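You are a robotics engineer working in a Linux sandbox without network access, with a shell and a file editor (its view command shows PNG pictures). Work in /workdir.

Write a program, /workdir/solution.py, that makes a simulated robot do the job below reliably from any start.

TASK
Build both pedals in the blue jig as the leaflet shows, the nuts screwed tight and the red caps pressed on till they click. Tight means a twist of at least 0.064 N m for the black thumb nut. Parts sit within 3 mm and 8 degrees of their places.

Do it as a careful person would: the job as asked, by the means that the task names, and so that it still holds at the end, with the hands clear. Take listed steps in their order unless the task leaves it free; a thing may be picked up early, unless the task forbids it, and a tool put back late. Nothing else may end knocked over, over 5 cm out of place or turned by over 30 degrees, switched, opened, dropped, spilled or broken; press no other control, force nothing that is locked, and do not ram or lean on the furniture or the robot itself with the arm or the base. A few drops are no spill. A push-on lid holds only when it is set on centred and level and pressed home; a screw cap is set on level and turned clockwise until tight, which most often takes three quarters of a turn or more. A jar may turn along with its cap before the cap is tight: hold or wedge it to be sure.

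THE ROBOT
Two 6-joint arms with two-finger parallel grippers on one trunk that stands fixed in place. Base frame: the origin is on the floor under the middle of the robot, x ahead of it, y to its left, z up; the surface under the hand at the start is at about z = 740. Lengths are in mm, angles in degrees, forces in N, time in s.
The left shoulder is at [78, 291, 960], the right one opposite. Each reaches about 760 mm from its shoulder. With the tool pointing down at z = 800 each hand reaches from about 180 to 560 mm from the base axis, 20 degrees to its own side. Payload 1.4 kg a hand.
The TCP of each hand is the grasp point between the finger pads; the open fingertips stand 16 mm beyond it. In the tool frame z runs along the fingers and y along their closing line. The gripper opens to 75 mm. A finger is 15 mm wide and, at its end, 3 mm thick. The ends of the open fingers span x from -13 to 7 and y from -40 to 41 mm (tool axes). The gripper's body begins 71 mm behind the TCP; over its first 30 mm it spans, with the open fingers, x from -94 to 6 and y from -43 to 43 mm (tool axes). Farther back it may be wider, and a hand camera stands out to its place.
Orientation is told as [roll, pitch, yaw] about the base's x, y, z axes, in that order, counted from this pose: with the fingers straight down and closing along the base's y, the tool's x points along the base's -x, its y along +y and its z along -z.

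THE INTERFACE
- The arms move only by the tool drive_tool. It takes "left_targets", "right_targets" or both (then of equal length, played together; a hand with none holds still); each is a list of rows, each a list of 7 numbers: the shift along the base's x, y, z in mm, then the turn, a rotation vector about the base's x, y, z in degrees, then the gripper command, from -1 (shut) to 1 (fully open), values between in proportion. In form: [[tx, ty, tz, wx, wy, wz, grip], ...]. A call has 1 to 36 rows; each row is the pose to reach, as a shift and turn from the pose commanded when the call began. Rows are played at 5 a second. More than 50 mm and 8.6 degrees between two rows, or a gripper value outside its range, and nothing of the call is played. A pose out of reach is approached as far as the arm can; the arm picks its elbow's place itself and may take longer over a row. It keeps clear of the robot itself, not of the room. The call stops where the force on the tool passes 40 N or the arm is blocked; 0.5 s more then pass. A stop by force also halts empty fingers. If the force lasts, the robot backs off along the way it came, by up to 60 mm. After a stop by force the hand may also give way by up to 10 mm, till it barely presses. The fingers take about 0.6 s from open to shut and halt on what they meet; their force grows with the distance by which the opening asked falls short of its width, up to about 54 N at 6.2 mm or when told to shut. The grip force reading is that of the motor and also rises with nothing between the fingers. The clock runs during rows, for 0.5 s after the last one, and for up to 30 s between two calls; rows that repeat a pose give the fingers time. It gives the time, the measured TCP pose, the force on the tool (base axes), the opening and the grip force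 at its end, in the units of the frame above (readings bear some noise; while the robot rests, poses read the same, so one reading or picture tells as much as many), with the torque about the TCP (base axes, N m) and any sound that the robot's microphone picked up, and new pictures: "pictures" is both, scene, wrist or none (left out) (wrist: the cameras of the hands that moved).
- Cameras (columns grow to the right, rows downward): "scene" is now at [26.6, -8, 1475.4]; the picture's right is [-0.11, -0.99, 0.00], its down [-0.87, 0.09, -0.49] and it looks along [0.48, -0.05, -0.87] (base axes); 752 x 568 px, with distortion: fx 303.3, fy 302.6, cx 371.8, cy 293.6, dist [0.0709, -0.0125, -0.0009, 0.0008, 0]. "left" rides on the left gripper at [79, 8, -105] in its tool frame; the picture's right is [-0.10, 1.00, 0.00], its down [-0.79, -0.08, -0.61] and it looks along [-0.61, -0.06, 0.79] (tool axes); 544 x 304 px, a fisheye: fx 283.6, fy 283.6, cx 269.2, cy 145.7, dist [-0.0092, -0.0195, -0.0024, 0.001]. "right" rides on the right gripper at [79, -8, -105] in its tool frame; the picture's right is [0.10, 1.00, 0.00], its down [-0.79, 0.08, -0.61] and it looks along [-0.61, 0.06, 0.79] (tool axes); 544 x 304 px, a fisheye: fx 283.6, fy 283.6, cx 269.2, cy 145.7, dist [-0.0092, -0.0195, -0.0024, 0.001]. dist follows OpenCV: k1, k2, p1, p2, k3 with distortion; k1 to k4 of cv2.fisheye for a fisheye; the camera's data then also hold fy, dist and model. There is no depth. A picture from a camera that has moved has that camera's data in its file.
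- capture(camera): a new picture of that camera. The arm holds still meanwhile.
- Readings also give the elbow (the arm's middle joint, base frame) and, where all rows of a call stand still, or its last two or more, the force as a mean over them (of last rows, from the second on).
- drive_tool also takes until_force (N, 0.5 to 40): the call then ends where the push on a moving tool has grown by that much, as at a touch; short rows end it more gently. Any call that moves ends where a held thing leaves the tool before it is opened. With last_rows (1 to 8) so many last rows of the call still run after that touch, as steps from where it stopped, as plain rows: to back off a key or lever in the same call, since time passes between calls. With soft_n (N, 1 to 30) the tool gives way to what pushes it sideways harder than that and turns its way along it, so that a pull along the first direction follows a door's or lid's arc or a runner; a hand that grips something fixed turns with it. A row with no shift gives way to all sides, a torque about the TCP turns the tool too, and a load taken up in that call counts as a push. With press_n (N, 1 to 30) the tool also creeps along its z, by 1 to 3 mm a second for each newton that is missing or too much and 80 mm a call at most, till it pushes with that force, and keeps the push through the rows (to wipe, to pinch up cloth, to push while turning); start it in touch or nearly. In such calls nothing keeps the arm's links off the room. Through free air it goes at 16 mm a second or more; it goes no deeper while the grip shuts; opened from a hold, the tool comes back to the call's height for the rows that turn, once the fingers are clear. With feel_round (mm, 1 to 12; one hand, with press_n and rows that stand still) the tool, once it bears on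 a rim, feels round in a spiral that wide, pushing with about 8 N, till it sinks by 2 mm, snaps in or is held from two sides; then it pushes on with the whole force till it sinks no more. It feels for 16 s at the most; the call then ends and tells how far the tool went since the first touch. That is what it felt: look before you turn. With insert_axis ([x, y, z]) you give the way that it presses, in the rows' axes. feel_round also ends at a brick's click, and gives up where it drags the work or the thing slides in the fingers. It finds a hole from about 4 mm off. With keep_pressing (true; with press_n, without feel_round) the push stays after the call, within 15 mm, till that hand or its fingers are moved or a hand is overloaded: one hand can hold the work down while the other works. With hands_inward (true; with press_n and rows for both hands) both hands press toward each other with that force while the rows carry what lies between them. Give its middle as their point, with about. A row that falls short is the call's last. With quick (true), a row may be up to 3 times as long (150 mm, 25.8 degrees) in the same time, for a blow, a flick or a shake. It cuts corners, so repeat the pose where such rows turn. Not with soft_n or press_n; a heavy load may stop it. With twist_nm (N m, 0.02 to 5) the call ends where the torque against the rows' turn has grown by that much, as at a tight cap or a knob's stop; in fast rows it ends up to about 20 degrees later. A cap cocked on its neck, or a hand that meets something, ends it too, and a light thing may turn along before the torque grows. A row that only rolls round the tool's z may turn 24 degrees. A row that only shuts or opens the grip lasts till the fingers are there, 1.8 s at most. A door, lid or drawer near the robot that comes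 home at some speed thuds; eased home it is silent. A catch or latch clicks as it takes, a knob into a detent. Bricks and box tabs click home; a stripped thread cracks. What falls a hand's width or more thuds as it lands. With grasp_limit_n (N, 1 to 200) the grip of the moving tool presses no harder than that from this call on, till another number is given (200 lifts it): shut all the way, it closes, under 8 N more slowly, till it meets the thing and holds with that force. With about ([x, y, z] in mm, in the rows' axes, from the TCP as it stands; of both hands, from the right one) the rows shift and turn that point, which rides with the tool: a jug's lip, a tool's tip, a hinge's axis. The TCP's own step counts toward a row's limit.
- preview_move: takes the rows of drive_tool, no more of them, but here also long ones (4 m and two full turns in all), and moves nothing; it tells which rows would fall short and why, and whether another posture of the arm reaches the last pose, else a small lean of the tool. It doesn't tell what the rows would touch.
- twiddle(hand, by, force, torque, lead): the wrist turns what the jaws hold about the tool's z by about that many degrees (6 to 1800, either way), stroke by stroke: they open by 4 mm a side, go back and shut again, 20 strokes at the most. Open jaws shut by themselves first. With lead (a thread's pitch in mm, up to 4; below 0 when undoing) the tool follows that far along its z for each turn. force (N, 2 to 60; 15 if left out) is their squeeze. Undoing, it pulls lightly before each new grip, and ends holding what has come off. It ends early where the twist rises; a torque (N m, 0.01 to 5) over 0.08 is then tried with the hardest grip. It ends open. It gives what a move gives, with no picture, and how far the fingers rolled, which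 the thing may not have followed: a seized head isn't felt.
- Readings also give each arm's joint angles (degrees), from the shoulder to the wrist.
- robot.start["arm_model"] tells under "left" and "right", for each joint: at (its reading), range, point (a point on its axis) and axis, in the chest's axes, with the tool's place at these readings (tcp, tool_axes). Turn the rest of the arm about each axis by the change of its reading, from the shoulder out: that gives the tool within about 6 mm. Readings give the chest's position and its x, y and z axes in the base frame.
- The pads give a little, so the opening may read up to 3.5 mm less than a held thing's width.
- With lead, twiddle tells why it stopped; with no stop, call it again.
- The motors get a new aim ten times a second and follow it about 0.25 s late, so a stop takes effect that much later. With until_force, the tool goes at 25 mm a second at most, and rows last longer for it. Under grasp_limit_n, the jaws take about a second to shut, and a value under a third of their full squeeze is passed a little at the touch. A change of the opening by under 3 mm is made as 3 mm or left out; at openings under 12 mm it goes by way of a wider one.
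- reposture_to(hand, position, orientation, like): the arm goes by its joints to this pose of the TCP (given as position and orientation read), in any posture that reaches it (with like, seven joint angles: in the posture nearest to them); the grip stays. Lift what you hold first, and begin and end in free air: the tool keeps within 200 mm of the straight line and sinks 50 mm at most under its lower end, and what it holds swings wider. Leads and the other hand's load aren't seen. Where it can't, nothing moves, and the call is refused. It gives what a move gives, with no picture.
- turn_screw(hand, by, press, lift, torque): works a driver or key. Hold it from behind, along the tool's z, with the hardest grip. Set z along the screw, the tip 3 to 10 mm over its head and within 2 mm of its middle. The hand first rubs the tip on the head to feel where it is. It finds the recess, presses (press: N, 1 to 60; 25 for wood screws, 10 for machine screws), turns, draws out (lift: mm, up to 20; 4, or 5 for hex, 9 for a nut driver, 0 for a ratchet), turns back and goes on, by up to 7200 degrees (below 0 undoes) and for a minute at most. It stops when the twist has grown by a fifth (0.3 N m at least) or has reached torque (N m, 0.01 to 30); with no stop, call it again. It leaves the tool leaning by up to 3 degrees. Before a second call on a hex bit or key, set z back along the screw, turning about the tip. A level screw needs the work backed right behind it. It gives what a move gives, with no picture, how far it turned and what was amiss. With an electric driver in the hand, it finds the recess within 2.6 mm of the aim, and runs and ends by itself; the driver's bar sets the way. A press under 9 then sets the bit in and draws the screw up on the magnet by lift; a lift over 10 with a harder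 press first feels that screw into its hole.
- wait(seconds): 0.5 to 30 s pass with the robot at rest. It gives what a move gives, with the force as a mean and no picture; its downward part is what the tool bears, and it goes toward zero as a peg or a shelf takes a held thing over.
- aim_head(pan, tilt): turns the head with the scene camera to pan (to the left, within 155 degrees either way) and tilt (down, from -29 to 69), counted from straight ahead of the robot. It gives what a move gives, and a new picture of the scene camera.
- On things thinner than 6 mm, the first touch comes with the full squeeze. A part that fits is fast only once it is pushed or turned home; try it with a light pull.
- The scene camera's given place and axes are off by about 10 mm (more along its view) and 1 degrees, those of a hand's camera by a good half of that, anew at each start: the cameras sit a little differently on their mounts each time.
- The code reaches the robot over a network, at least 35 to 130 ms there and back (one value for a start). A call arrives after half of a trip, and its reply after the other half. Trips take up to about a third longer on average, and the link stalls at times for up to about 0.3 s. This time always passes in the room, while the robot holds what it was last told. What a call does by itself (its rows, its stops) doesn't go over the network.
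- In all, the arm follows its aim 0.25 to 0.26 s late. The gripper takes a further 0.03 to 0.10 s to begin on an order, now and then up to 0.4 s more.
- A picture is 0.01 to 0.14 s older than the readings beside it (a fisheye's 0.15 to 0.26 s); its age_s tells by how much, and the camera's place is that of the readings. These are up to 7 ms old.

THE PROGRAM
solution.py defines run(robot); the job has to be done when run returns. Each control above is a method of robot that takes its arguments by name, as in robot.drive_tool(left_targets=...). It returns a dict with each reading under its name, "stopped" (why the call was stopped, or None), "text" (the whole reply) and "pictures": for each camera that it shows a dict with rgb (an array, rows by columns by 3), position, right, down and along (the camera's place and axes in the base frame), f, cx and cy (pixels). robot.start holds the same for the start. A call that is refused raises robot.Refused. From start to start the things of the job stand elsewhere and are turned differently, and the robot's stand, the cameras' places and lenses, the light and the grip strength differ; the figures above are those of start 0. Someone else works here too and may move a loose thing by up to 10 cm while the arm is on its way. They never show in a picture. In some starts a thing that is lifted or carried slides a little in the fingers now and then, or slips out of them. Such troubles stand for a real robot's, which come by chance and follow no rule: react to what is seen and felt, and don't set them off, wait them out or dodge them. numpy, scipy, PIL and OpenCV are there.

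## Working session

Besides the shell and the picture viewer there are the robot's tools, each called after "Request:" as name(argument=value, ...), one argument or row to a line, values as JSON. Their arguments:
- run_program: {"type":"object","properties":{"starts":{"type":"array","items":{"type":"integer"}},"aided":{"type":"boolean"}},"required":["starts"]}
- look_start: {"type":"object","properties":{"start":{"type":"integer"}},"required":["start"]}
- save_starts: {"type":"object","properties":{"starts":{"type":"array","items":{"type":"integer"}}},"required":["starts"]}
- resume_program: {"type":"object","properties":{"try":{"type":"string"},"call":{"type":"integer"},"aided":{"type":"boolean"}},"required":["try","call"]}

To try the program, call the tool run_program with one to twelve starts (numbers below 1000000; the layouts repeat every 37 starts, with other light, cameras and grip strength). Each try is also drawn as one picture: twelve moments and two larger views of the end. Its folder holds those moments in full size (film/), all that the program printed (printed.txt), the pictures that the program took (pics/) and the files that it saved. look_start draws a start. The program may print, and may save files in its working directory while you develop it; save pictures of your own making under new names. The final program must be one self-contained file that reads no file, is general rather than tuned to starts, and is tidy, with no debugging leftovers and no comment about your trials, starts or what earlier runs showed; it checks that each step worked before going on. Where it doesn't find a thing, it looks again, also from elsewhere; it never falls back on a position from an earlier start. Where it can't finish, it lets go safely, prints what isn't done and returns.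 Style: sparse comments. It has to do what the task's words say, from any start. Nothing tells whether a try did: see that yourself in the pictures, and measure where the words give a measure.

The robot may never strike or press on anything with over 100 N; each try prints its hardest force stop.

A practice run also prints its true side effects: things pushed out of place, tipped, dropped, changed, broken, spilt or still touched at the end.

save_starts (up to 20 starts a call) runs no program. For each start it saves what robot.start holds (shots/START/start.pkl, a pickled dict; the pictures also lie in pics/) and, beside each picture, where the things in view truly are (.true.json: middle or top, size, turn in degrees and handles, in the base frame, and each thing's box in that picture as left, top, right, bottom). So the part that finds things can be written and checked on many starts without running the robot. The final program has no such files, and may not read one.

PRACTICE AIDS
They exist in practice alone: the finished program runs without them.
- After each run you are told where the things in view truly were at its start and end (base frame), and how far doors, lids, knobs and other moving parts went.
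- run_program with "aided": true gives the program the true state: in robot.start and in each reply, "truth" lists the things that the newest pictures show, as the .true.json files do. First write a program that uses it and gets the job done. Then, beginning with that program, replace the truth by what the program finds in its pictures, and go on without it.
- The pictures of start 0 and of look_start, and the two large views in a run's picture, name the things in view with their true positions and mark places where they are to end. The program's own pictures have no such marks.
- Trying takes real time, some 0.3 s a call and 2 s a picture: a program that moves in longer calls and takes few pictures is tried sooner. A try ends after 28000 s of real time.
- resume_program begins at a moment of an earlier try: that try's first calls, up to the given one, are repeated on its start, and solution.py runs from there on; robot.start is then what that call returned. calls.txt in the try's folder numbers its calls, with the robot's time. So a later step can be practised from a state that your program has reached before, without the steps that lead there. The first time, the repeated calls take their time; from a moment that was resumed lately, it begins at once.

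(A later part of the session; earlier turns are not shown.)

View /workdir/pics/a.png

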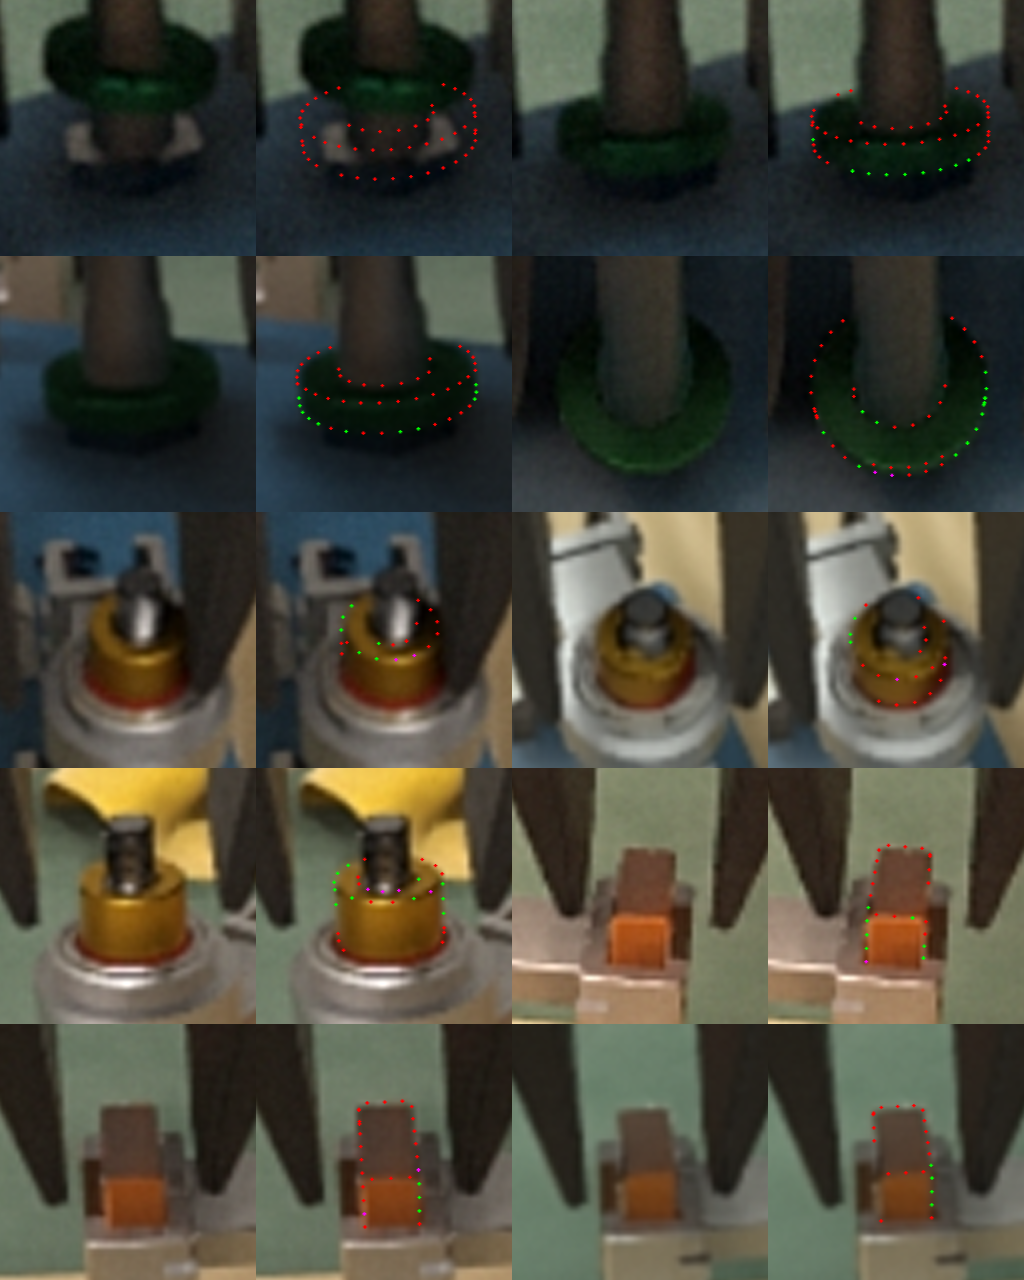

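```bash
cd /workdir && wc -l src/*.py && cat mk.sh && cat src/i_steps.py
```

```text
   243 src/a_geometry.py
   131 src/b_model.py
   321 src/c_vision.py
   252 src/d_arm.py
   248 src/e_plan.py
   106 src/f_cell.py
   286 src/g_find.py
   219 src/h_work.py
   338 src/i_steps.py
    47 src/z_run.py
  2191 total
#!/bin/bash
# mk.sh [dev|final] [main file] [state file]
cd /workdir
if [ "$1" = final ]; then cat src/[a-z]_*.py | grep -v '#DEV' > solution.py
else cat src/[a-y]_*.py dev/hooks.py ${2:-src/z_run.py} > solution.py
 if [ -n "$3" ]; then python3 -c "import zlib,base64,sys; print('STATE=%r'%base64.b64encode(zlib.compress(open('$3','rb').read())))" >> solution.py; else echo "STATE=None" >> solution.py; fi
fi
python3 -m py_compile solution.py && wc -l solution.py


STEPS = {  # the leaflet's order: height of the foot, heights to let go at, edges on the way down (height, how true the aim must be)
    'spindle': (4, [0], [(16, 0.5), (11, 0), (4.7, 0)]),
    'seal': (24, range(0, 50, 4), [(100, 0.8)]),
    'large bearing': (28, range(0, 50, 4), [(96, 0.8)]),
    'body': (28, [0], [(96, 0.8), (89, 0), (10, 0.5), (7, 0)]),
    'small bearing': (102, range(14), [(22, 0.35), (13, 0)]),
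    'bush': (108, range(14), [(16, 0.35), (7, 0)]),
    'nut': (115.6, [3], [(8.4, 0.35)]),
    'cap': (104, [3], [(23, 0.8), (7, 0.5)]),
    'reflector': (42, range(0, 22, 2), [(52, 0.3)])}
TOES = {'seal': 14, 'large bearing': 14, 'small bearing': 9, 'bush': 8.5, 'cap': 9}  # the fingers' gap when their tips press
TIGHT = 0.13  # N m, with a margin over what is asked


class Seat:
    """Where a part belongs. The pedal tells which of its parts are in place, by kind."""

    def __init__(self, kind, y, pedal):
        height, self.drops, self.edges = STEPS[kind]
        self.kind, self.home, self.pedal = kind, Pose((JIG_X, y, height)), pedal

    @property
    def guides(self):
        return [self.pedal[kind] for kind in ('body', 'spindle') if kind in self.pedal][:1]

    def lean(self):
        """How the pedal stands off its ideal place."""
        return next((guide.pose @ guide.seat.home.inv() for guide in self.guides), Pose())

    def stop(self, room):
        return Stop(self.home, self.edges[0][0] + 5, self.drops, room=room, drop_cost=0.2 if self.kind == 'seal' else 0.04)

    def offset(self, part):
        return (self.lean() @ self.home).local(where(part) @ part.skin.mean(0)) - part.skin.mean(0)

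    def holds(self, part):
        x, y, z = self.offset(part)
        down = part.snapped if self.kind == 'cap' else z < (7 if self.kind == 'nut' else 1.8)
        return part.trusted and part.hand is None and np.hypot(x, y) < 2 and down

    def caught(self, part):
        """Whether the part is on the pedal, but has yet to be pushed home."""
        x, y, z = self.offset(part)
        on = part.trusted and part.hand is None and np.hypot(x, y) < 2.5 and z < self.edges[-1 if self.kind == 'cap' else 0][0] - 1.5
        return on and self.kind in TOES and not self.holds(part)

    def find(self, cell, part, view):
        """Looks for the part in this seat, or caught above it."""
        best, pose, last, top = 0.3, None, part.pose, self.edges[0][0]
        part.trusted = True
        for height in np.arange(5.5 if self.kind == 'nut' else 0, top + 3, 2.5):
            part.put((self.lean() @ self.home).shifted(Z * height), spread((0.4, 0.4, 1.5), 2))
            fit([view], cell.scene(), [part], only=[part], reaches=(4, 2, 2))
            score = part.found * min(1, part.shown / 8)
            if score > best and self.offset(part)[2] > -1.8:
                best, pose = score, part.pose
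                if score > 0.45 and self.holds(part):
                    break
        part.put(pose or last, spread(0.5, 1.5))
        part.trusted, part.misses, part.rise = pose is not None, 0, top + 8 - self.offset(part)[2]
        say('  in seat', part.kind, f1(self.offset(part)), '%.2f' % best, part.shown, part.trusted) #DEV
        return part.trusted

    def take(self, part):
        part.put(self.home, hinged(Z * (10 - self.home.p[2]), (0.25, 0.25, 0.1), (0.35, 0.35, 1)))
        part.done, self.pedal[self.kind] = True, part


def held_at(part, leg, height, hop=(0, 0, 0)):
    """The tool's pose that holds the part so high above its seat."""
    target = (part.seat.lean() @ leg.target).shifted(Z * height + np.array(hop[:2]) @ ground_axes(leg.hand))
    return tool_for(part, Pose(target.p, turn(Z, hop[2]) @ target.R), leg.target @ leg.grip.pose)


def work_in(hand, part, level):
    """By turns taps and rocks the held part on the edge that it stands on, till it has sunk to this level."""
    start, foot = hand.pose, where(part).p
    for k in range(6):
        if part.seat.offset(part)[2] < level:
            break
        if k % 2:
            poses = [start.turned(turn(turn(Z, 45 * i) @ X, 1.8 + k / 4), foot).shifted(-Z * 5) for i in range(12)]
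        else:
            poses = [start.shifted(turn(Z, 55 * i) @ X * (0.8 + i / 8) - Z * depth) for i in range(3 * k, 3 * k + 6) for depth in (-1, 5.5)]
        hand.drive(poses + [start.shifted(-Z * 4.5)], dwell=0, loose=True)
        say('  work in', k, '%.1f' % part.seat.offset(part)[2], st(hand)) #DEV


def lower(cell, part, leg, end):
    """Lowers the held part toward its seat; where it lands on an edge it is lifted and aimed anew."""
    hand, seat, hops = leg.hand, part.seat, iter(HOPS)
    cell.travel(hand, held_at(part, leg, seat.edges[0][0] + 16))
    for edge, tolerance in [(edge, tolerance) for edge, tolerance in seat.edges if edge > end]:
        hop, inner = (0, 0, 0), not tolerance
        while True:
            if tolerance:
                if seat.offset(part)[2] > edge + 25:
                    hand.drive([held_at(part, leg, edge + 12)], pace=8, dwell=0, loose=True)
                hand.drive([held_at(part, leg, edge + 5.5, hop)], pace=3)
                line_up(cell, hand, lambda: held_at(part, leg, edge + 5.5, hop), [part, *seat.guides], tolerance)
            hand.drive([held_at(part, leg, max(edge - 6, end - 1.5), hop)], pace=2, dwell=2, loose=True)
            if inner:
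                work_in(hand, part, max(edge - 3.2, end - 0.2))
            height = seat.offset(part)[2]
            if edge < end + 2:
                break
            if height > edge - 3.2:
                view = watch(cell, hand, part, learn=False)
                height = seat.offset(part)[2] + view.pose.p[2] - hand.pose.p[2]
            say('  edge %.0f at %.1f' % (edge, height), f1(ground_axes(hand) @ seat.offset(part)), st(hand)) #DEV
            if height < edge - 1.2:
                break
            hop, tolerance = next(hops, None), 0.35
            hand.drive([hand.pose.shifted(Z * (9 if hop else seat.edges[0][0] + 12 - height))], pace=5, dwell=0, loose=True)
            if hop is None:
                raise Trouble('the %s does not go on' % part.kind)
    if seat.offset(part)[2] > end:
        room, bulk = Room(cell.obstacles()), hand.shape(leg.grip.opening)
        end = next((drop for drop in seat.drops if drop >= end and room.clearance(held_at(part, leg, drop), bulk) > 0.5), end)
        hand.drive([held_at(part, leg, end - 1.5)], pace=8 if edge - end > 20 else 2, dwell=2, loose=True)
    say('  lowered', f1(seat.offset(part)), st(hand)) #DEV


def pusher(cell, part, rise):
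    """A hand, and its pose in the pedal's frame when the fingertips have pushed the part home."""
    top, room, options = part.seat.home @ (Z * part.skin[:, 2].max()), Room(cell.obstacles(part)), []
    for hand, heading, tilt in itertools.product(cell.hands, range(-135, 136, 15), range(-15, 46, 5)):
        R = attitude(heading, tilt)
        pose = Pose(top - R @ (0.3 + np.clip(tilt, -6, 6), 0, 14), R)
        cost = hand.reach(pose.p + np.outer((-10, rise), Z), np.array([R, R]))[1].mean() + ((tilt - 5) / 25) ** 2
        options.append((cost + hand.parked + np.linalg.norm(pose.minus(hand.pose)[3:]) / 2, hand, pose))
    for cost, hand, pose in sorted(options, key=lambda option: option[0]):
        bulk = hand.shape(TOES[part.kind] + 8)
        if np.isfinite(cost) and all(room.clearance(pose.shifted(Z * z), bulk) > 2 for z in np.arange(3, rise, 10)):
            return hand, pose
    raise Trouble('no hand can push the %s home' % part.kind)


def push_home(cell, part):
    """Bears on the part with the fingertips, harder and harder: on a ring till it is down, on a cap till it snaps."""
    seat, gap, cap = part.seat, TOES[part.kind], part.kind == 'cap'
    height, rise = seat.offset(part)[2], max(18, 136 - seat.home.p[2] - part.skin[:, 2].max())
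    hand, pose = pusher(cell, part, rise)
    say('push', part.kind, hand.side, hd(pose.R), 'h %.1f' % height, stamp(cell)) #DEV

    def above(height):
        return (seat.lean() @ pose).shifted(Z * height)

    cell.travel(hand, above(rise), gap + 8)
    hand.drive([above(height + 6)], pace=8)
    line_up(cell, hand, lambda: above(height + 6), seat.guides, 0.8, 2)
    hand.drive([above(height + 3)] * 5 + [above(height)], gap, pace=1.5, loose=True)
    rest, drift, hand.sounds = above(0), np.zeros(6), ''
    for force in range(6, 36, 4) if cap else (6, 10, 14, 18):
        aim = hand.pressing(above(np.clip(hand.pose.p[2] - rest.p[2], 0, height)), force).moved(-drift)
        around = [aim.shifted(turn(Z, a) @ X * force / 4) for a in range(0, 360, 45) if force > 6 and not cap]
        hand.drive([aim, *around, aim], pace=3, loose=True)
        drift += 0.7 * hand.pose.minus(rest) * (1, 1, 0, 1, 1, 0)
        say('  press', force, f6(hand.pose.minus(rest)), st(hand), hand.sounds) #DEV
        part.snapped = cap and ('snap' in hand.sounds or 'click' in hand.sounds)
        if part.snapped or hand.pose.p[2] < rest.p[2] + (-7 if cap else 0.5):
            break
    hand.drive([hand.pose, above(height + 4)], pace=5, dwell=0, loose=True)
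    hand.drive([], 2 * part.skin[:, 0].max() + 2 * SPARE, dwell=1)
    seat.find(cell, part, cell.look(hand))
    hand.drive([above(rise)], pace=10, loose=True)


def widest_sweep(cell, nut, options):
    """Of these hands and grips, the one that turns the nut farthest in a stroke, and its headings, clockwise."""
    room, sweeps = Room(cell.obstacles(nut)), []
    headings = np.arange(176, -180, -4)
    for hand, grip in options:
        poses = [Pose(nut.seat.home.p, turn(Z, heading)) @ grip.pose for heading in headings]
        cost = hand.reach(np.array([pose.p for pose in poses]), np.array([pose.R for pose in poses]))[1]
        clear = [c < 1.4 and hand.reaches(pose.shifted(Z * 26)) and room.clearance(pose, hand.shape(grip.opening)) > 2
                 for pose, c in zip(poses, cost)]
        for free, run in itertools.groupby(range(len(poses)), clear.__getitem__):
            run = headings[list(run)][:56]
            if free and len(run) > 4:
                sweeps.append((len(run) - 3 * awkwardness(poses[0].R[None])[0] - 2 * hand.parked, hand, grip, run[::2]))
    return max(sweeps, key=lambda sweep: sweep[0], default=(0, None, None, []))[1:]


def start_thread(cell, nut, leg):
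    """Sets the held nut on the spindle and gives it its first turn."""
    headings = widest_sweep(cell, nut, [(leg.hand, leg.grip)])[2][1:]
    say('  first stroke', headings[:1], headings[-1:]) #DEV
    if len(headings):
        leg.target = Pose(leg.target.p, turn(Z, headings[0]))
    lower(cell, nut, leg, leg.drop)
    if len(headings):
        first, centre = held_at(nut, leg, 4), nut.seat.lean() @ nut.seat.home.p
        leg.hand.drive([first.turned(turn(Z, heading - headings[0]), centre) for heading in headings], twist_nm=0.1)


def tighten(cell, nut):
    """Turns the nut in strokes, the hand circling it, till the twist has twice stopped the hand with the nut down."""
    seat, grips = nut.seat, [grip for grip in grips_of('nut') if not grip.cost]
    hand, grip, headings = widest_sweep(cell, nut, itertools.product(cell.hands, grips))
    if hand is None:
        raise Trouble('no hand can turn the nut')
    say('tighten', hand.side, hd(grip.pose.R), headings[0], headings[-1], stamp(cell)) #DEV
    height, firm = seat.offset(nut)[2], 0

    def circle(headings, sink=0.0):
        centre = seat.lean() @ seat.home.p + Z * (height - sink)
        return [Pose(centre, turn(Z, heading)) @ grip.pose for heading in headings]

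    cell.travel(hand, circle(headings[:1], -24)[0], grip.opening)
    cell.look(hand, *seat.guides)
    hand.drive(circle(headings[:1]), pace=7)
    for _ in range(3200 // (headings[0] - headings[-1]) + 4):
        nut.put((seat.lean() @ seat.home).shifted(Z * height), spread((0.3, 0.3, 0.6), 1))
        cell.look(hand, nut, *seat.guides)
        height = max(seat.offset(nut)[2], -0.5)
        hand.drive(circle(headings[:1]), 0, dwell=4, grasp_limit_n=45 if firm else GRIP_FORCE)
        gripped = abs(hand.gap - grip.width) < 2.5
        reply = hand.drive(circle(headings[1:], 1.2 if height > 5 else 0.5), twist_nm=TIGHT if firm else 0.09) if gripped else {}
        stopped = 'torque' in (reply.get('stopped') or '')
        passed = headings[headings > (hand.pose @ grip.pose.inv()).yaw - 4]
        say('  stroke h %.1f firm %d stopped %d after %d' % (height, firm, stopped, 8 * len(passed)), st(hand), f1(100 * np.array(reply.get(hand.side + '_moment', 0)))) #DEV
        hand.drive([], grip.opening, dwell=1)
        tight = gripped and height < 2 and (firm and stopped and len(passed) < 7 or firm > 3)
        if tight or not gripped:
            break
        firm = firm + 1 if stopped or height < 0.2 else 0
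        height -= 8 * len(passed) / 360 * (not stopped)
        hand.drive(circle(passed[::-1]))
    hand.drive([hand.pose.shifted(Z * 24)], pace=8)
    if not tight:
        nut.trusted = False
        raise Trouble('the nut does not get tight')


def fit_in(cell, part, leg):
    hand, seat = leg.hand, part.seat
    if part.kind == 'nut':
        start_thread(cell, part, leg)
    else:
        lower(cell, part, leg, leg.drop)
    hand.release()
    part.put(seat.lean() @ seat.home, spread(0.5, 1.5))
    if part.kind == 'reflector':
        body = seat.pedal['body']
        side = body.pose.local(seat.home.p)[1]
        body.solids = [solid for solid in body.solids if solid.seen or solid.centre[1] * side < 0]
    seat.find(cell, part, cell.look(hand))
    clear = max(leg.retreat[2], seat.edges[0][0] + 14 - leg.drop if part.kind in RINGS else 0)
    hand.drive([hand.pose.shifted(np.r_[leg.retreat[:2], clear])], pace=10, loose=True)


def relocate(cell, part, view=None):
    """Finds a part again; if it was last at its seat, there first."""
    seat, views = part.seat, []
    if seat and np.hypot(*seat.offset(part)[:2]) < 30:
        part.trusted = False
        for height in (5, seat.edges[0][0], 5):
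            views.append(glance(cell, seat.home.p + Z * height, views))
            if seat.find(cell, part, views[-1]):
                return
    hunt(cell, part, view)


def recover(cell):
    """Frees the hands, and finds again whatever is not where it was thought to be."""
    view = survey(cell) if cell.adrift else None
    for hand in cell.hands:
        if hand.load is not None:
            put_away(cell, hand)
    for part in cell.parts:
        if not part.trusted or part.misses > 1:
            relocate(cell, part, view)


def survey(cell):
    """Finds the board, shows it to both hands, and gives the head's view of it."""
    base, view = overview(cell)
    cell.settle(base)
    cell.adrift = False
    say('base', f1(base.p), '%.1f' % base.yaw) #DEV
    for hand, side in zip(cell.hands, (1, -1)):
        hand.P[19:25, 19:25] += np.diag(hand.SPREADS[19:25] ** 2) * (np.trace(hand.P[19:22, 19:22]) < 200)
        glance(cell, np.array([75, 60 * side, 0.0]), hands=[hand])
    return view


def allot(cell):
    """Gives each part a seat, the leftmost part of a kind the leftmost seat."""
    if cell.parts[0].seat: return #DEV
    pedals = {y: {} for y in (-SOCKET_Y, SOCKET_Y)}
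    for kind in STEPS:
        offsets = (-CHANNEL_Y, CHANNEL_Y) if kind == 'reflector' else (0,)
        parts = sorted((part for part in cell.parts if part.kind == kind), key=lambda part: (part.pose @ part.skin.mean(0))[1])
        for part, (y, offset) in zip(parts, itertools.product(pedals, offsets)):
            part.seat = Seat(kind, y + offset, pedals[y])


def fetch_early(cell, part):
    """Moves a part to where it can wait, if the growing pedals would make it hard to get at."""
    later = outlook(cell, part)
    cost = cost_of(route(cell, part, later))
    say('later', part.kind, f1(part.pose.p), '%.1f' % cost, stamp(cell)) #DEV
    if cost > 9 and (np.isinf(cost) or cost_of(route(cell, part, cell.obstacles(part), later=Room(later))) < cost - 2):
        bring(cell, part, later=Room(later))


def install(cell, part):
    if not part.seat.holds(part) and not part.seat.caught(part):
        leg = bring(cell, part)
        with noted(part, leg):
            pick(cell, part, leg)
            fit_in(cell, part, leg)
    if not part.trusted:
        relocate(cell, part)
    if part.seat.caught(part):
        push_home(cell, part)
    if not part.trusted:
        relocate(cell, part)
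    if not part.seat.holds(part):
        raise Trouble('the %s did not reach its seat' % part.kind)
    if part.kind == 'nut':
        tighten(cell, part)
    part.seat.take(part)


def persist(cell, step, *arguments, tries=6):
    for k in range(tries):
        try:
            recover(cell)
            return step(cell, *arguments)
        except cell.mishaps as trouble:
            if not isinstance(trouble, Trouble): import traceback; say(traceback.format_exc()) #DEV
            print('Trying again:' if k < tries - 1 else 'Giving up:', trouble)
            say('TROUBLE', trouble, stamp(cell)) #DEV
    raise Trouble('a step failed %d times' % tries)
```

```bash
cd /workdir && cat src/a_geometry.py src/b_model.py
```

```text
import contextlib
import functools
import itertools

import cv2
import numpy as np
from scipy.spatial import ConvexHull

X, Y, Z = np.eye(3)


def unit(v):
    return v / (np.linalg.norm(v, axis=-1, keepdims=True) + 1e-12)


def rot(w):
    return cv2.Rodrigues(np.asarray(w, float))[0]


def rotvec(R):
    w = np.array([R[2, 1] - R[1, 2], R[0, 2] - R[2, 0], R[1, 0] - R[0, 1]]) / 2
    s, c = np.linalg.norm(w), (np.trace(R) - 1) / 2
    if c < -0.99:
        return cv2.Rodrigues(np.ascontiguousarray(R))[0].ravel()
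    return w if s < 1e-9 else w * np.arctan2(s, c) / s


def turn(axis, degrees):
    return rot(np.asarray(axis, float) * np.radians(degrees))


def angle(a, b):
    return float(np.degrees(np.arccos(np.clip(unit(a) @ unit(b), -1, 1))))


def wrap(degrees, period=360):
    return (degrees + period / 2) % period - period / 2


def swing(a, b):
    """The shortest rotation that takes direction a to direction b."""
    return turn(unit(np.cross(a, b)), angle(a, b))


def square(R):
    u, _, v = np.linalg.svd(R)
    return u @ v


def spread(shift, degrees):
    """Covariance of a pose from standard deviations in mm and degrees."""
    return np.diag(np.r_[np.broadcast_to(shift, 3), np.radians(np.broadcast_to(degrees, 3))] ** 2)


def lever(r):
    """Maps a small motion (shift, turn) about one point to that about a point r away."""
    A = np.eye(6)
    A[:3, 3:] = [[0, r[2], -r[1]], [-r[2], 0, r[0]], [r[1], -r[0], 0]]
    return A


def hinged(r, shift, degrees):
    """Covariance of a pose that turns about a point r away from its origin."""
    return lever(-r) @ spread(shift, degrees) @ lever(-r).T


def both(R):
    return np.kron(np.eye(2), R)


class Pose:
    def __init__(self, p=(0, 0, 0), R=None):
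        self.p = np.array(p, float)
        self.R = np.eye(3) if R is None else R

    def __matmul__(self, other):
        if isinstance(other, Pose):
            return Pose(self.p + self.R @ other.p, self.R @ other.R)
        return np.asarray(other, float) @ self.R.T + self.p

    def inv(self):
        return Pose(-self.p @ self.R, self.R.T)

    def local(self, points):
        return (points - self.p) @ self.R

    def moved(self, x):
        return Pose(self.p + x[:3], rot(x[3:]) @ self.R)

    def shifted(self, d):
        return Pose(self.p + d, self.R)

    def turned(self, R, about):
        return Pose(about + R @ (self.p - about), R @ self.R)

    def minus(self, other):
        return np.r_[self.p - other.p, rotvec(self.R @ other.R.T)]

    @property
    def axis(self):
        return self.R[:, 2]

    @property
    def yaw(self):
        return float(np.degrees(np.arctan2(self.R[1, 0] - self.R[0, 1], self.R[0, 0] + self.R[1, 1])))


class Block:
    """A convex solid, given by its corners."""

    def __init__(self, corners, stuff, seen=True):
        self.corners = np.array(corners, float)
        self.stuff, self.seen = stuff, seen
        hull = ConvexHull(self.corners)
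        eq = hull.equations
        self.planes = eq[np.unique(np.round(eq, 4) + 0.0, axis=0, return_index=True)[1]]
        edges = {}
        for i, (face, around) in enumerate(zip(hull.simplices, hull.neighbors)):
            for k, j in enumerate(around):
                if eq[i, :3] @ eq[j, :3] < 0.9999:
                    edges[tuple(sorted(np.delete(face, k)))] = (eq[i], eq[j])
        order = sorted(edges)
        self.ends = self.corners[np.array(order)]
        self.sides = np.array([edges[e] for e in order])
        self.centre = (self.corners.min(0) + self.corners.max(0)) / 2
        self.radius = np.linalg.norm(self.corners - self.centre, axis=1).max()
        self.outlines = {}

    def outline(self, eye, step):
        if step not in self.outlines:
            span = self.ends[:, 1] - self.ends[:, 0]
            count = np.maximum(1, np.linalg.norm(span, axis=1) / step + 0.13).astype(int)
            edge = np.repeat(np.arange(len(count)), count)
            t = np.concatenate([(np.arange(n) + 0.5) / n for n in count])
            self.outlines[step] = self.ends[edge, 0] + span[edge] * t[:, None], unit(span)[edge], edge
        points, tangents, edge = self.outlines[step]
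        return points, tangents, ((self.sides @ np.r_[eye, 1]).max(1) > 0)[edge]

    def cast(self, eye, rays):
        slope = rays @ self.planes[:, :3].T
        slope[np.abs(slope) < 1e-12] = 1e-12
        t = -(self.planes @ np.r_[eye, 1]) / slope
        entry = np.where(slope < 0, t, -np.inf)
        face, near = entry.argmax(1), entry.max(1)
        near[(near > np.where(slope > 0, t, np.inf).min(1)) | (near < 0)] = np.inf
        return near, self.planes[face, :3], np.full(len(rays), self.stuff)

    def distance(self, points):
        out = points @ self.planes[:, :3].T + self.planes[:, 3]
        if len(self.planes) == 6:
            return np.where(out.max(1) > 0, np.linalg.norm(np.maximum(out, 0), axis=1), out.max(1))
        return out.max(1)

    def skin(self, step):
        return self.outline(self.centre, step)[0]


def box(x, y, z, stuff, seen=True):
    return Block([(a, b, c) for a in x for b in y for c in z], stuff, seen)


def prism(polygon, z, stuff):
    return Block([(a, b, c) for a, b in polygon for c in z], stuff)


def hexagon(flats, x=0.0, y=0.0):
    a = np.radians(np.arange(30, 390, 60))
    return np.c_[np.cos(a), np.sin(a)] * flats / np.sqrt(3) + (x, y)


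class Turned:
    """A solid of revolution about z. Its profile runs (r, z[, stuff]) from the bottom outward, up and back in."""

    def __init__(self, profile, stuff, at=(0, 0), seen=True):
        self.at = np.array([at[0], at[1], 0.0])
        self.seen = seen
        self.stuffs = np.array([p[2] if len(p) > 2 else stuff for p in profile[:-1]])
        self.profile = np.array([p[:2] for p in profile], float)
        (self.r0, self.z0), (self.r1, self.z1) = self.profile[:-1].T, self.profile[1:].T
        self.normal = unit(np.c_[self.z1 - self.z0, self.r0 - self.r1])
        self.flat = np.abs(self.z1 - self.z0) < 1e-9
        self.slope = (self.r1 - self.r0) / np.where(self.flat, 1, self.z1 - self.z0)
        self.low, self.high = self.profile[:, 1].min(), self.profile[:, 1].max()
        self.width = self.profile[:, 0].max()
        self.centre = self.at + Z * (self.low + self.high) / 2
        self.radius = np.hypot(self.width, (self.high - self.low) / 2)
        self.outlines = {}

    def outline(self, eye, step):
        if step not in self.outlines:
            rims = self.profile[:-1] if (self.profile[0] == self.profile[-1]).all() else self.profile
            points, tangents = [], []
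            for r, z in rims[rims[:, 0] > 0]:
                a = np.linspace(0, 2 * np.pi, 4 * max(2, int(1.6 * r / step + 0.37)), endpoint=False)
                points.append(np.c_[r * np.cos(a), r * np.sin(a), 0 * a + z])
                tangents.append(np.c_[-np.sin(a), np.cos(a), 0 * a])
            count = np.where(self.flat | (self.z1 < self.z0), 0, (self.z1 - self.z0) / step + 0.63).astype(int)
            k = np.repeat(np.arange(len(count)), count)
            t = np.concatenate([(np.arange(n) + 0.5) / max(n, 1) for n in count])
            self.outlines[step] = np.vstack(points), np.vstack(tangents), k, t
        points, tangents, k, t = self.outlines[step]
        e = eye - self.at
        z = self.z0[k] + t * (self.z1 - self.z0)[k]
        r = self.r0[k] + t * (self.r1 - self.r0)[k]
        c = (r + self.slope[k] * (e[2] - z)) / (np.hypot(e[0], e[1]) + 1e-9)
        half = np.arccos(np.clip(c, -1, 1))
        a = np.arctan2(e[1], e[0]) + np.r_[half, -half]
        r, z, s = np.tile(r, 2), np.tile(z, 2), np.tile(self.slope[k], 2)
        valid = np.r_[np.ones(len(points), bool), np.tile(np.abs(c) < 1, 2)]
        points = np.vstack([points, np.c_[r * np.cos(a), r * np.sin(a), z]])
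        tangents = np.vstack([tangents, unit(np.c_[s * np.cos(a), s * np.sin(a), 1 + 0 * a])])
        return points + self.at, tangents, valid

    def cast(self, eye, rays):
        e = eye - self.at
        dx, dy, dz = rays.T[:, :, None]
        r_eye = self.r0 + self.slope * (e[2] - self.z0)
        a = dx * dx + dy * dy - (self.slope * dz) ** 2 + 1e-12
        b = e[0] * dx + e[1] * dy - r_eye * self.slope * dz
        disc = b * b - a * (e[0] ** 2 + e[1] ** 2 - r_eye ** 2)
        t = (-b - np.sign(self.z1 - self.z0) * np.sqrt(np.maximum(disc, 0))) / a
        t = np.where(self.flat, (self.z0 - e[2]) / (dz + 1e-12), t)
        x, y, z = e[0] + t * dx, e[1] + t * dy, e[2] + t * dz
        r = np.hypot(x, y)
        inside = np.where(self.flat, (r - self.r0) * (r - self.r1) <= 0,
                          (disc > 0) & ((z - self.z0) * (z - self.z1) <= 0))
        t = np.where(inside & (t > 0), t, np.inf)
        k, i = t.argmin(1), np.arange(len(rays))
        radial = self.normal[k, 0] / (r[i, k] + 1e-9)
        return t[i, k], np.c_[x[i, k] * radial, y[i, k] * radial, self.normal[k, 1]], self.stuffs[k]

    def distance(self, points):
        q = points - self.at
        r, z = np.hypot(q[:, 0], q[:, 1])[:, None], q[:, 2:]
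        dr, dz = self.r1 - self.r0, self.z1 - self.z0
        t = np.clip(((r - self.r0) * dr + (z - self.z0) * dz) / (dr * dr + dz * dz), 0, 1)
        gap = np.hypot(r - self.r0 - t * dr, z - self.z0 - t * dz).min(1)
        crossed = ((self.z0 > z) != (self.z1 > z)) & (self.r0 + self.slope * (z - self.z0) > r)
        return np.where(crossed.sum(1) % 2 == 1, -gap, gap)

    def skin(self, step):
        sides = [self.outline(self.centre + 1e4 * d, step) for d in (X, Y)]
        return np.vstack([p[ok] for p, _, ok in sides])


# Shapes, in mm. The board's frame starts on its top, in the middle of the row of rings; x points to the jig.
(OTHER, WOOD, MAT, BLUE, SOCKET, WHITE, STAND, GREEN, BRASS, STEEL, MIRROR, ALLOY, DARK, RED, AMBER, BLACK, ROSE,
 MAROON, DUSK, FINGER) = range(20)
COLOURS = np.array([  # lit from above, and on an upright face
    [(120, 120, 120), (120, 120, 120)],
    [(195, 165, 118), (95, 78, 48)],
    [(102, 120, 95), (70, 84, 64)],
    [(58, 95, 118), (50, 64, 66)],
    [(12, 25, 33), (12, 25, 33)],
    [(225, 218, 195), (135, 126, 110)],
    [(140, 108, 68), (58, 39, 19)],
    [(36, 105, 52), (22, 62, 32)],
    [(190, 145, 45), (125, 82, 17)],
    [(160, 151, 140), (112, 96, 72)],
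    [(95, 92, 86), (72, 66, 56)],
    [(150, 145, 132), (108, 98, 80)],
    [(35, 32, 28), (35, 32, 28)],
    [(190, 44, 36), (155, 33, 26)],
    [(255, 175, 90), (180, 95, 28)],
    [(72, 67, 58), (26, 21, 15)],
    [(78, 18, 16), (78, 18, 16)],
    [(55, 10, 8), (55, 10, 8)],
    [(90, 50, 50), (60, 13, 9)],
    [(45, 42, 38), (38, 34, 29)]], float)

TABLE_HEIGHT = 740.0
THICKNESS = 12.0
BOARD_X, BOARD_Y = (-41.7, 216.5), (-314.0, 314.0)
AREA = np.array([(-115, -410), (390, 410)])  # where parts may lie
JIG_X, JIG_TOP, SOCKET_Y = 149.8, 20.0, 64.0
STAND_TOP = 10.0
RINGS = {  # place in the row, radius, bore, height, radius of its stand
    'large bearing': (45, 10.6, 6.0, 7.0, 9.0),
    'bush': (100, 6.5, 3.7, 8.0, 5.6),
    'seal': (155, 11.5, 6.1, 4.0, 9.5),
    'small bearing': (210, 8.5, 3.65, 6.0, 7.0),
    'nut': (265, 8.1, 3.55, 11.0, 6.5)}
CHANNEL_Y = 36.9
CAP = [(0, 25, MAROON), (10.8, 25, MAROON), (10.8, 0), (13, 0), (13, 22), (10, 27), (0, 27)]
POST = [(10.75, JIG_TOP), (16.9, JIG_TOP), (16.9, 42), (13.3, 42), (10.75, 37)]


def pillar(radius, top, at):
    return Turned([(0, 0), (radius, 0), (radius, top), (0, top)], STAND, at)


def board_solids():
    outline = [(JIG_X + a * (31.7 - u), b * (124.7 - v)) for a in (1, -1) for b in (1, -1) for u, v in ((0, 3), (3, 0))]
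    solids = [box(BOARD_X, BOARD_Y, (-THICKNESS, 0), WOOD), box((-90, 370), (-365, 365), (-22, -11.2), MAT, False),
              prism(outline, (0, JIG_TOP), BLUE)]
    for s in (1, -1):
        solids.append(prism(hexagon(17.4, JIG_X, s * SOCKET_Y), (JIG_TOP - 0.3, JIG_TOP + 0.02), SOCKET))
        solids += [Block([(JIG_X + a * x, s * SOCKET_Y + b * y, z) for x, z in POST for y in (32, 42)], WHITE)
                   for a in (1, -1) for b in (1, -1)]
        solids += [pillar(ring[4], STAND_TOP, (0, s * ring[0])) for ring in RINGS.values()]
        solids += [box((76.5, 99.5), (s * y - 8, s * y + 8), (0, 18.2), STAND) for y in (165, 220)]
        solids.append(pillar(13.9, 12.9, (102.9, s * 280)))
        solids.append(Turned([(0, 0), (12.8, 0), (12.8, 4), (9.7, 4), (9.7, 9.2), (0, 9.2)], STAND, (179.7, s * 214.8)))
    return solids


def bench_solids():
    """The bench, and the room beside and behind the mat that the hands stay out of."""
    spans = [((-115, 700), (-620, 620), (-60, -THICKNESS)), ((345, 700), (-620, 620), (-60, 45)), ((420, 700), (-620, 620), (-60, 400))]
    for s in (1, -1):
        spans += [((-115, 700), (s * 425, s * 620), (-60, 25)), ((-300, 700), (s * 575, s * 800), (-60, 600))]
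    return [box(*span, OTHER, False) for span in spans]


def ring_solids(kind, stuff, face=None, rim=1.3):
    _, r, bore, h, _ = RINGS[kind]
    top = [(r - rim, h, face), (bore + 1.3, h)] if face else []
    return [Turned([(bore, 0), (r, 0), (r, h), *top, (bore, h), (bore, 0)], stuff)]


def body_solids():
    solids = [Turned([(10.8, 0), (12.9, 0), (12.9, 9.1), (10.1, 11.7), (10.1, 62.1), (12.9, 64.3), (12.9, 76), (10.4, 76),
                      (10.4, 80), (8.65, 80, DARK), (8.65, 74, DARK), (6.6, 74, DARK), (6.6, 7), (10.8, 7), (10.8, 0)], ALLOY)]
    for s in (1, -1):
        solids += [box((-6.55, 6.55), (s * 10, s * 30.1), z, ALLOY) for z in ((6.8, 12.5), (57.1, 63.1))]
        solids.append(box((-9.65, 9.65), (s * 30.1, s * 33.1), (4, 65.8), ALLOY))
        for a in (1, -1):
            solids.append(box((a * 7.3, a * 9.65), (s * 33.1, s * 40.7), (4, 65.8), ALLOY))
            solids.append(box((a * 5.1, a * 9.65), (s * 40.7, s * 43.15), (4, 65.8), ALLOY))
    return solids + [box((-7.3, 7.3), (s * 33.1, s * 40.7), (14, 65.7), DARK, False) for s in (1, -1)]


SHAPES = {
    'spindle': [prism(hexagon(17.1), (11.3, 20), MIRROR),
                Turned([(0, 0), (6.5, 0), (6.5, 11.3), (0, 11.3)], MIRROR),
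                Turned([(0, 20), (5.85, 20), (5.85, 32), (5, 34), (3.5, 94), (3.5, 111), (3, 111), (3, 120), (0, 120)], MIRROR)],
    'seal': ring_solids('seal', GREEN),
    'large bearing': ring_solids('large bearing', STEEL, DARK),
    'body': body_solids(),
    'small bearing': ring_solids('small bearing', STEEL, ROSE, 0.9),
    'bush': ring_solids('bush', BRASS),
    'nut': ring_solids('nut', BLACK),
    'cap': [Turned(CAP, RED)],
    'reflector': [box((-6.85, 6.85), (-3.3, 3.3), (0, 59.7), AMBER)]}
SHADED = {'cap': [Turned(CAP, DUSK)]}  # as it looks between the fingers
STRAYS = ('body', 'cap')  # these have no fixed place

HOMES = ([(kind, (0, s * ring[0], STAND_TOP)) for kind, ring in RINGS.items() for s in (1, -1)]
         + [('reflector', (88, s * y, 0)) for y in (165, 220) for s in (1, -1)]
         + [('spindle', (102.9, s * 280, 2)) for s in (1, -1)])


def finger_blocks(gap, slack=0.0):
    tip = [(6.3, 0, 14), (6.3, 2.8, 14), (-5.7, -0.15, 14), (-5.7, 2.5, 14)]
    middle = [(6.4, 0, -13.2), (6.4, 7.55, -13.2), (-29.4, 0.6, -13.2), (-29.4, 2.5 + 4 * slack, -13.2)]
    root = [(6.6, 0, -45.2), (6.6, 20.7, -45.2), (-58.9, 2.9, -45.2), (-58.9, 4.5 + 14 * slack, -45.2)]
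    blocks = []
    for s in (1, -1):
        blocks += [Block((np.array(corners) + Y * gap / 2) * (1, s, 1), FINGER) for corners in (tip + middle, middle + root)]
        blocks.append(box((-90, 6.6 + slack), (s * gap / 2, s * (gap / 2 + 24 + slack)), (-61 - 9 * slack, -45.2), FINGER, False))
    return blocks


def finger_solids(gap):
    return finger_blocks(gap) + [box((-94, 6.5), (gap / 2 - 36, gap / 2 + 23), (-69, -57), FINGER, False),
                                 box((-94, 4), (-43, 43), (-101, -70), FINGER, False)]


def hand_solids(gap, lens):
    """The room that a hand takes, in its tool frame."""
    camera = [lens @ (x, y, z) for x in (-13, 13) for y in (-13, 13) for z in (-23, 2)]
    bar = [np.add(end, (0, y, z)) for end in ((0, 0, -110), lens @ (0, 0, -12)) for y in (-6, 6) for z in (-6, 6)]
    return finger_blocks(gap, 1) + [box((-95, 7), (-44, 44), (-101, -69), FINGER), box((-90, 0), (-45, 45), (-270, -101), FINGER),
                                    Block(camera, FINGER), Block(bar, FINGER)]
```

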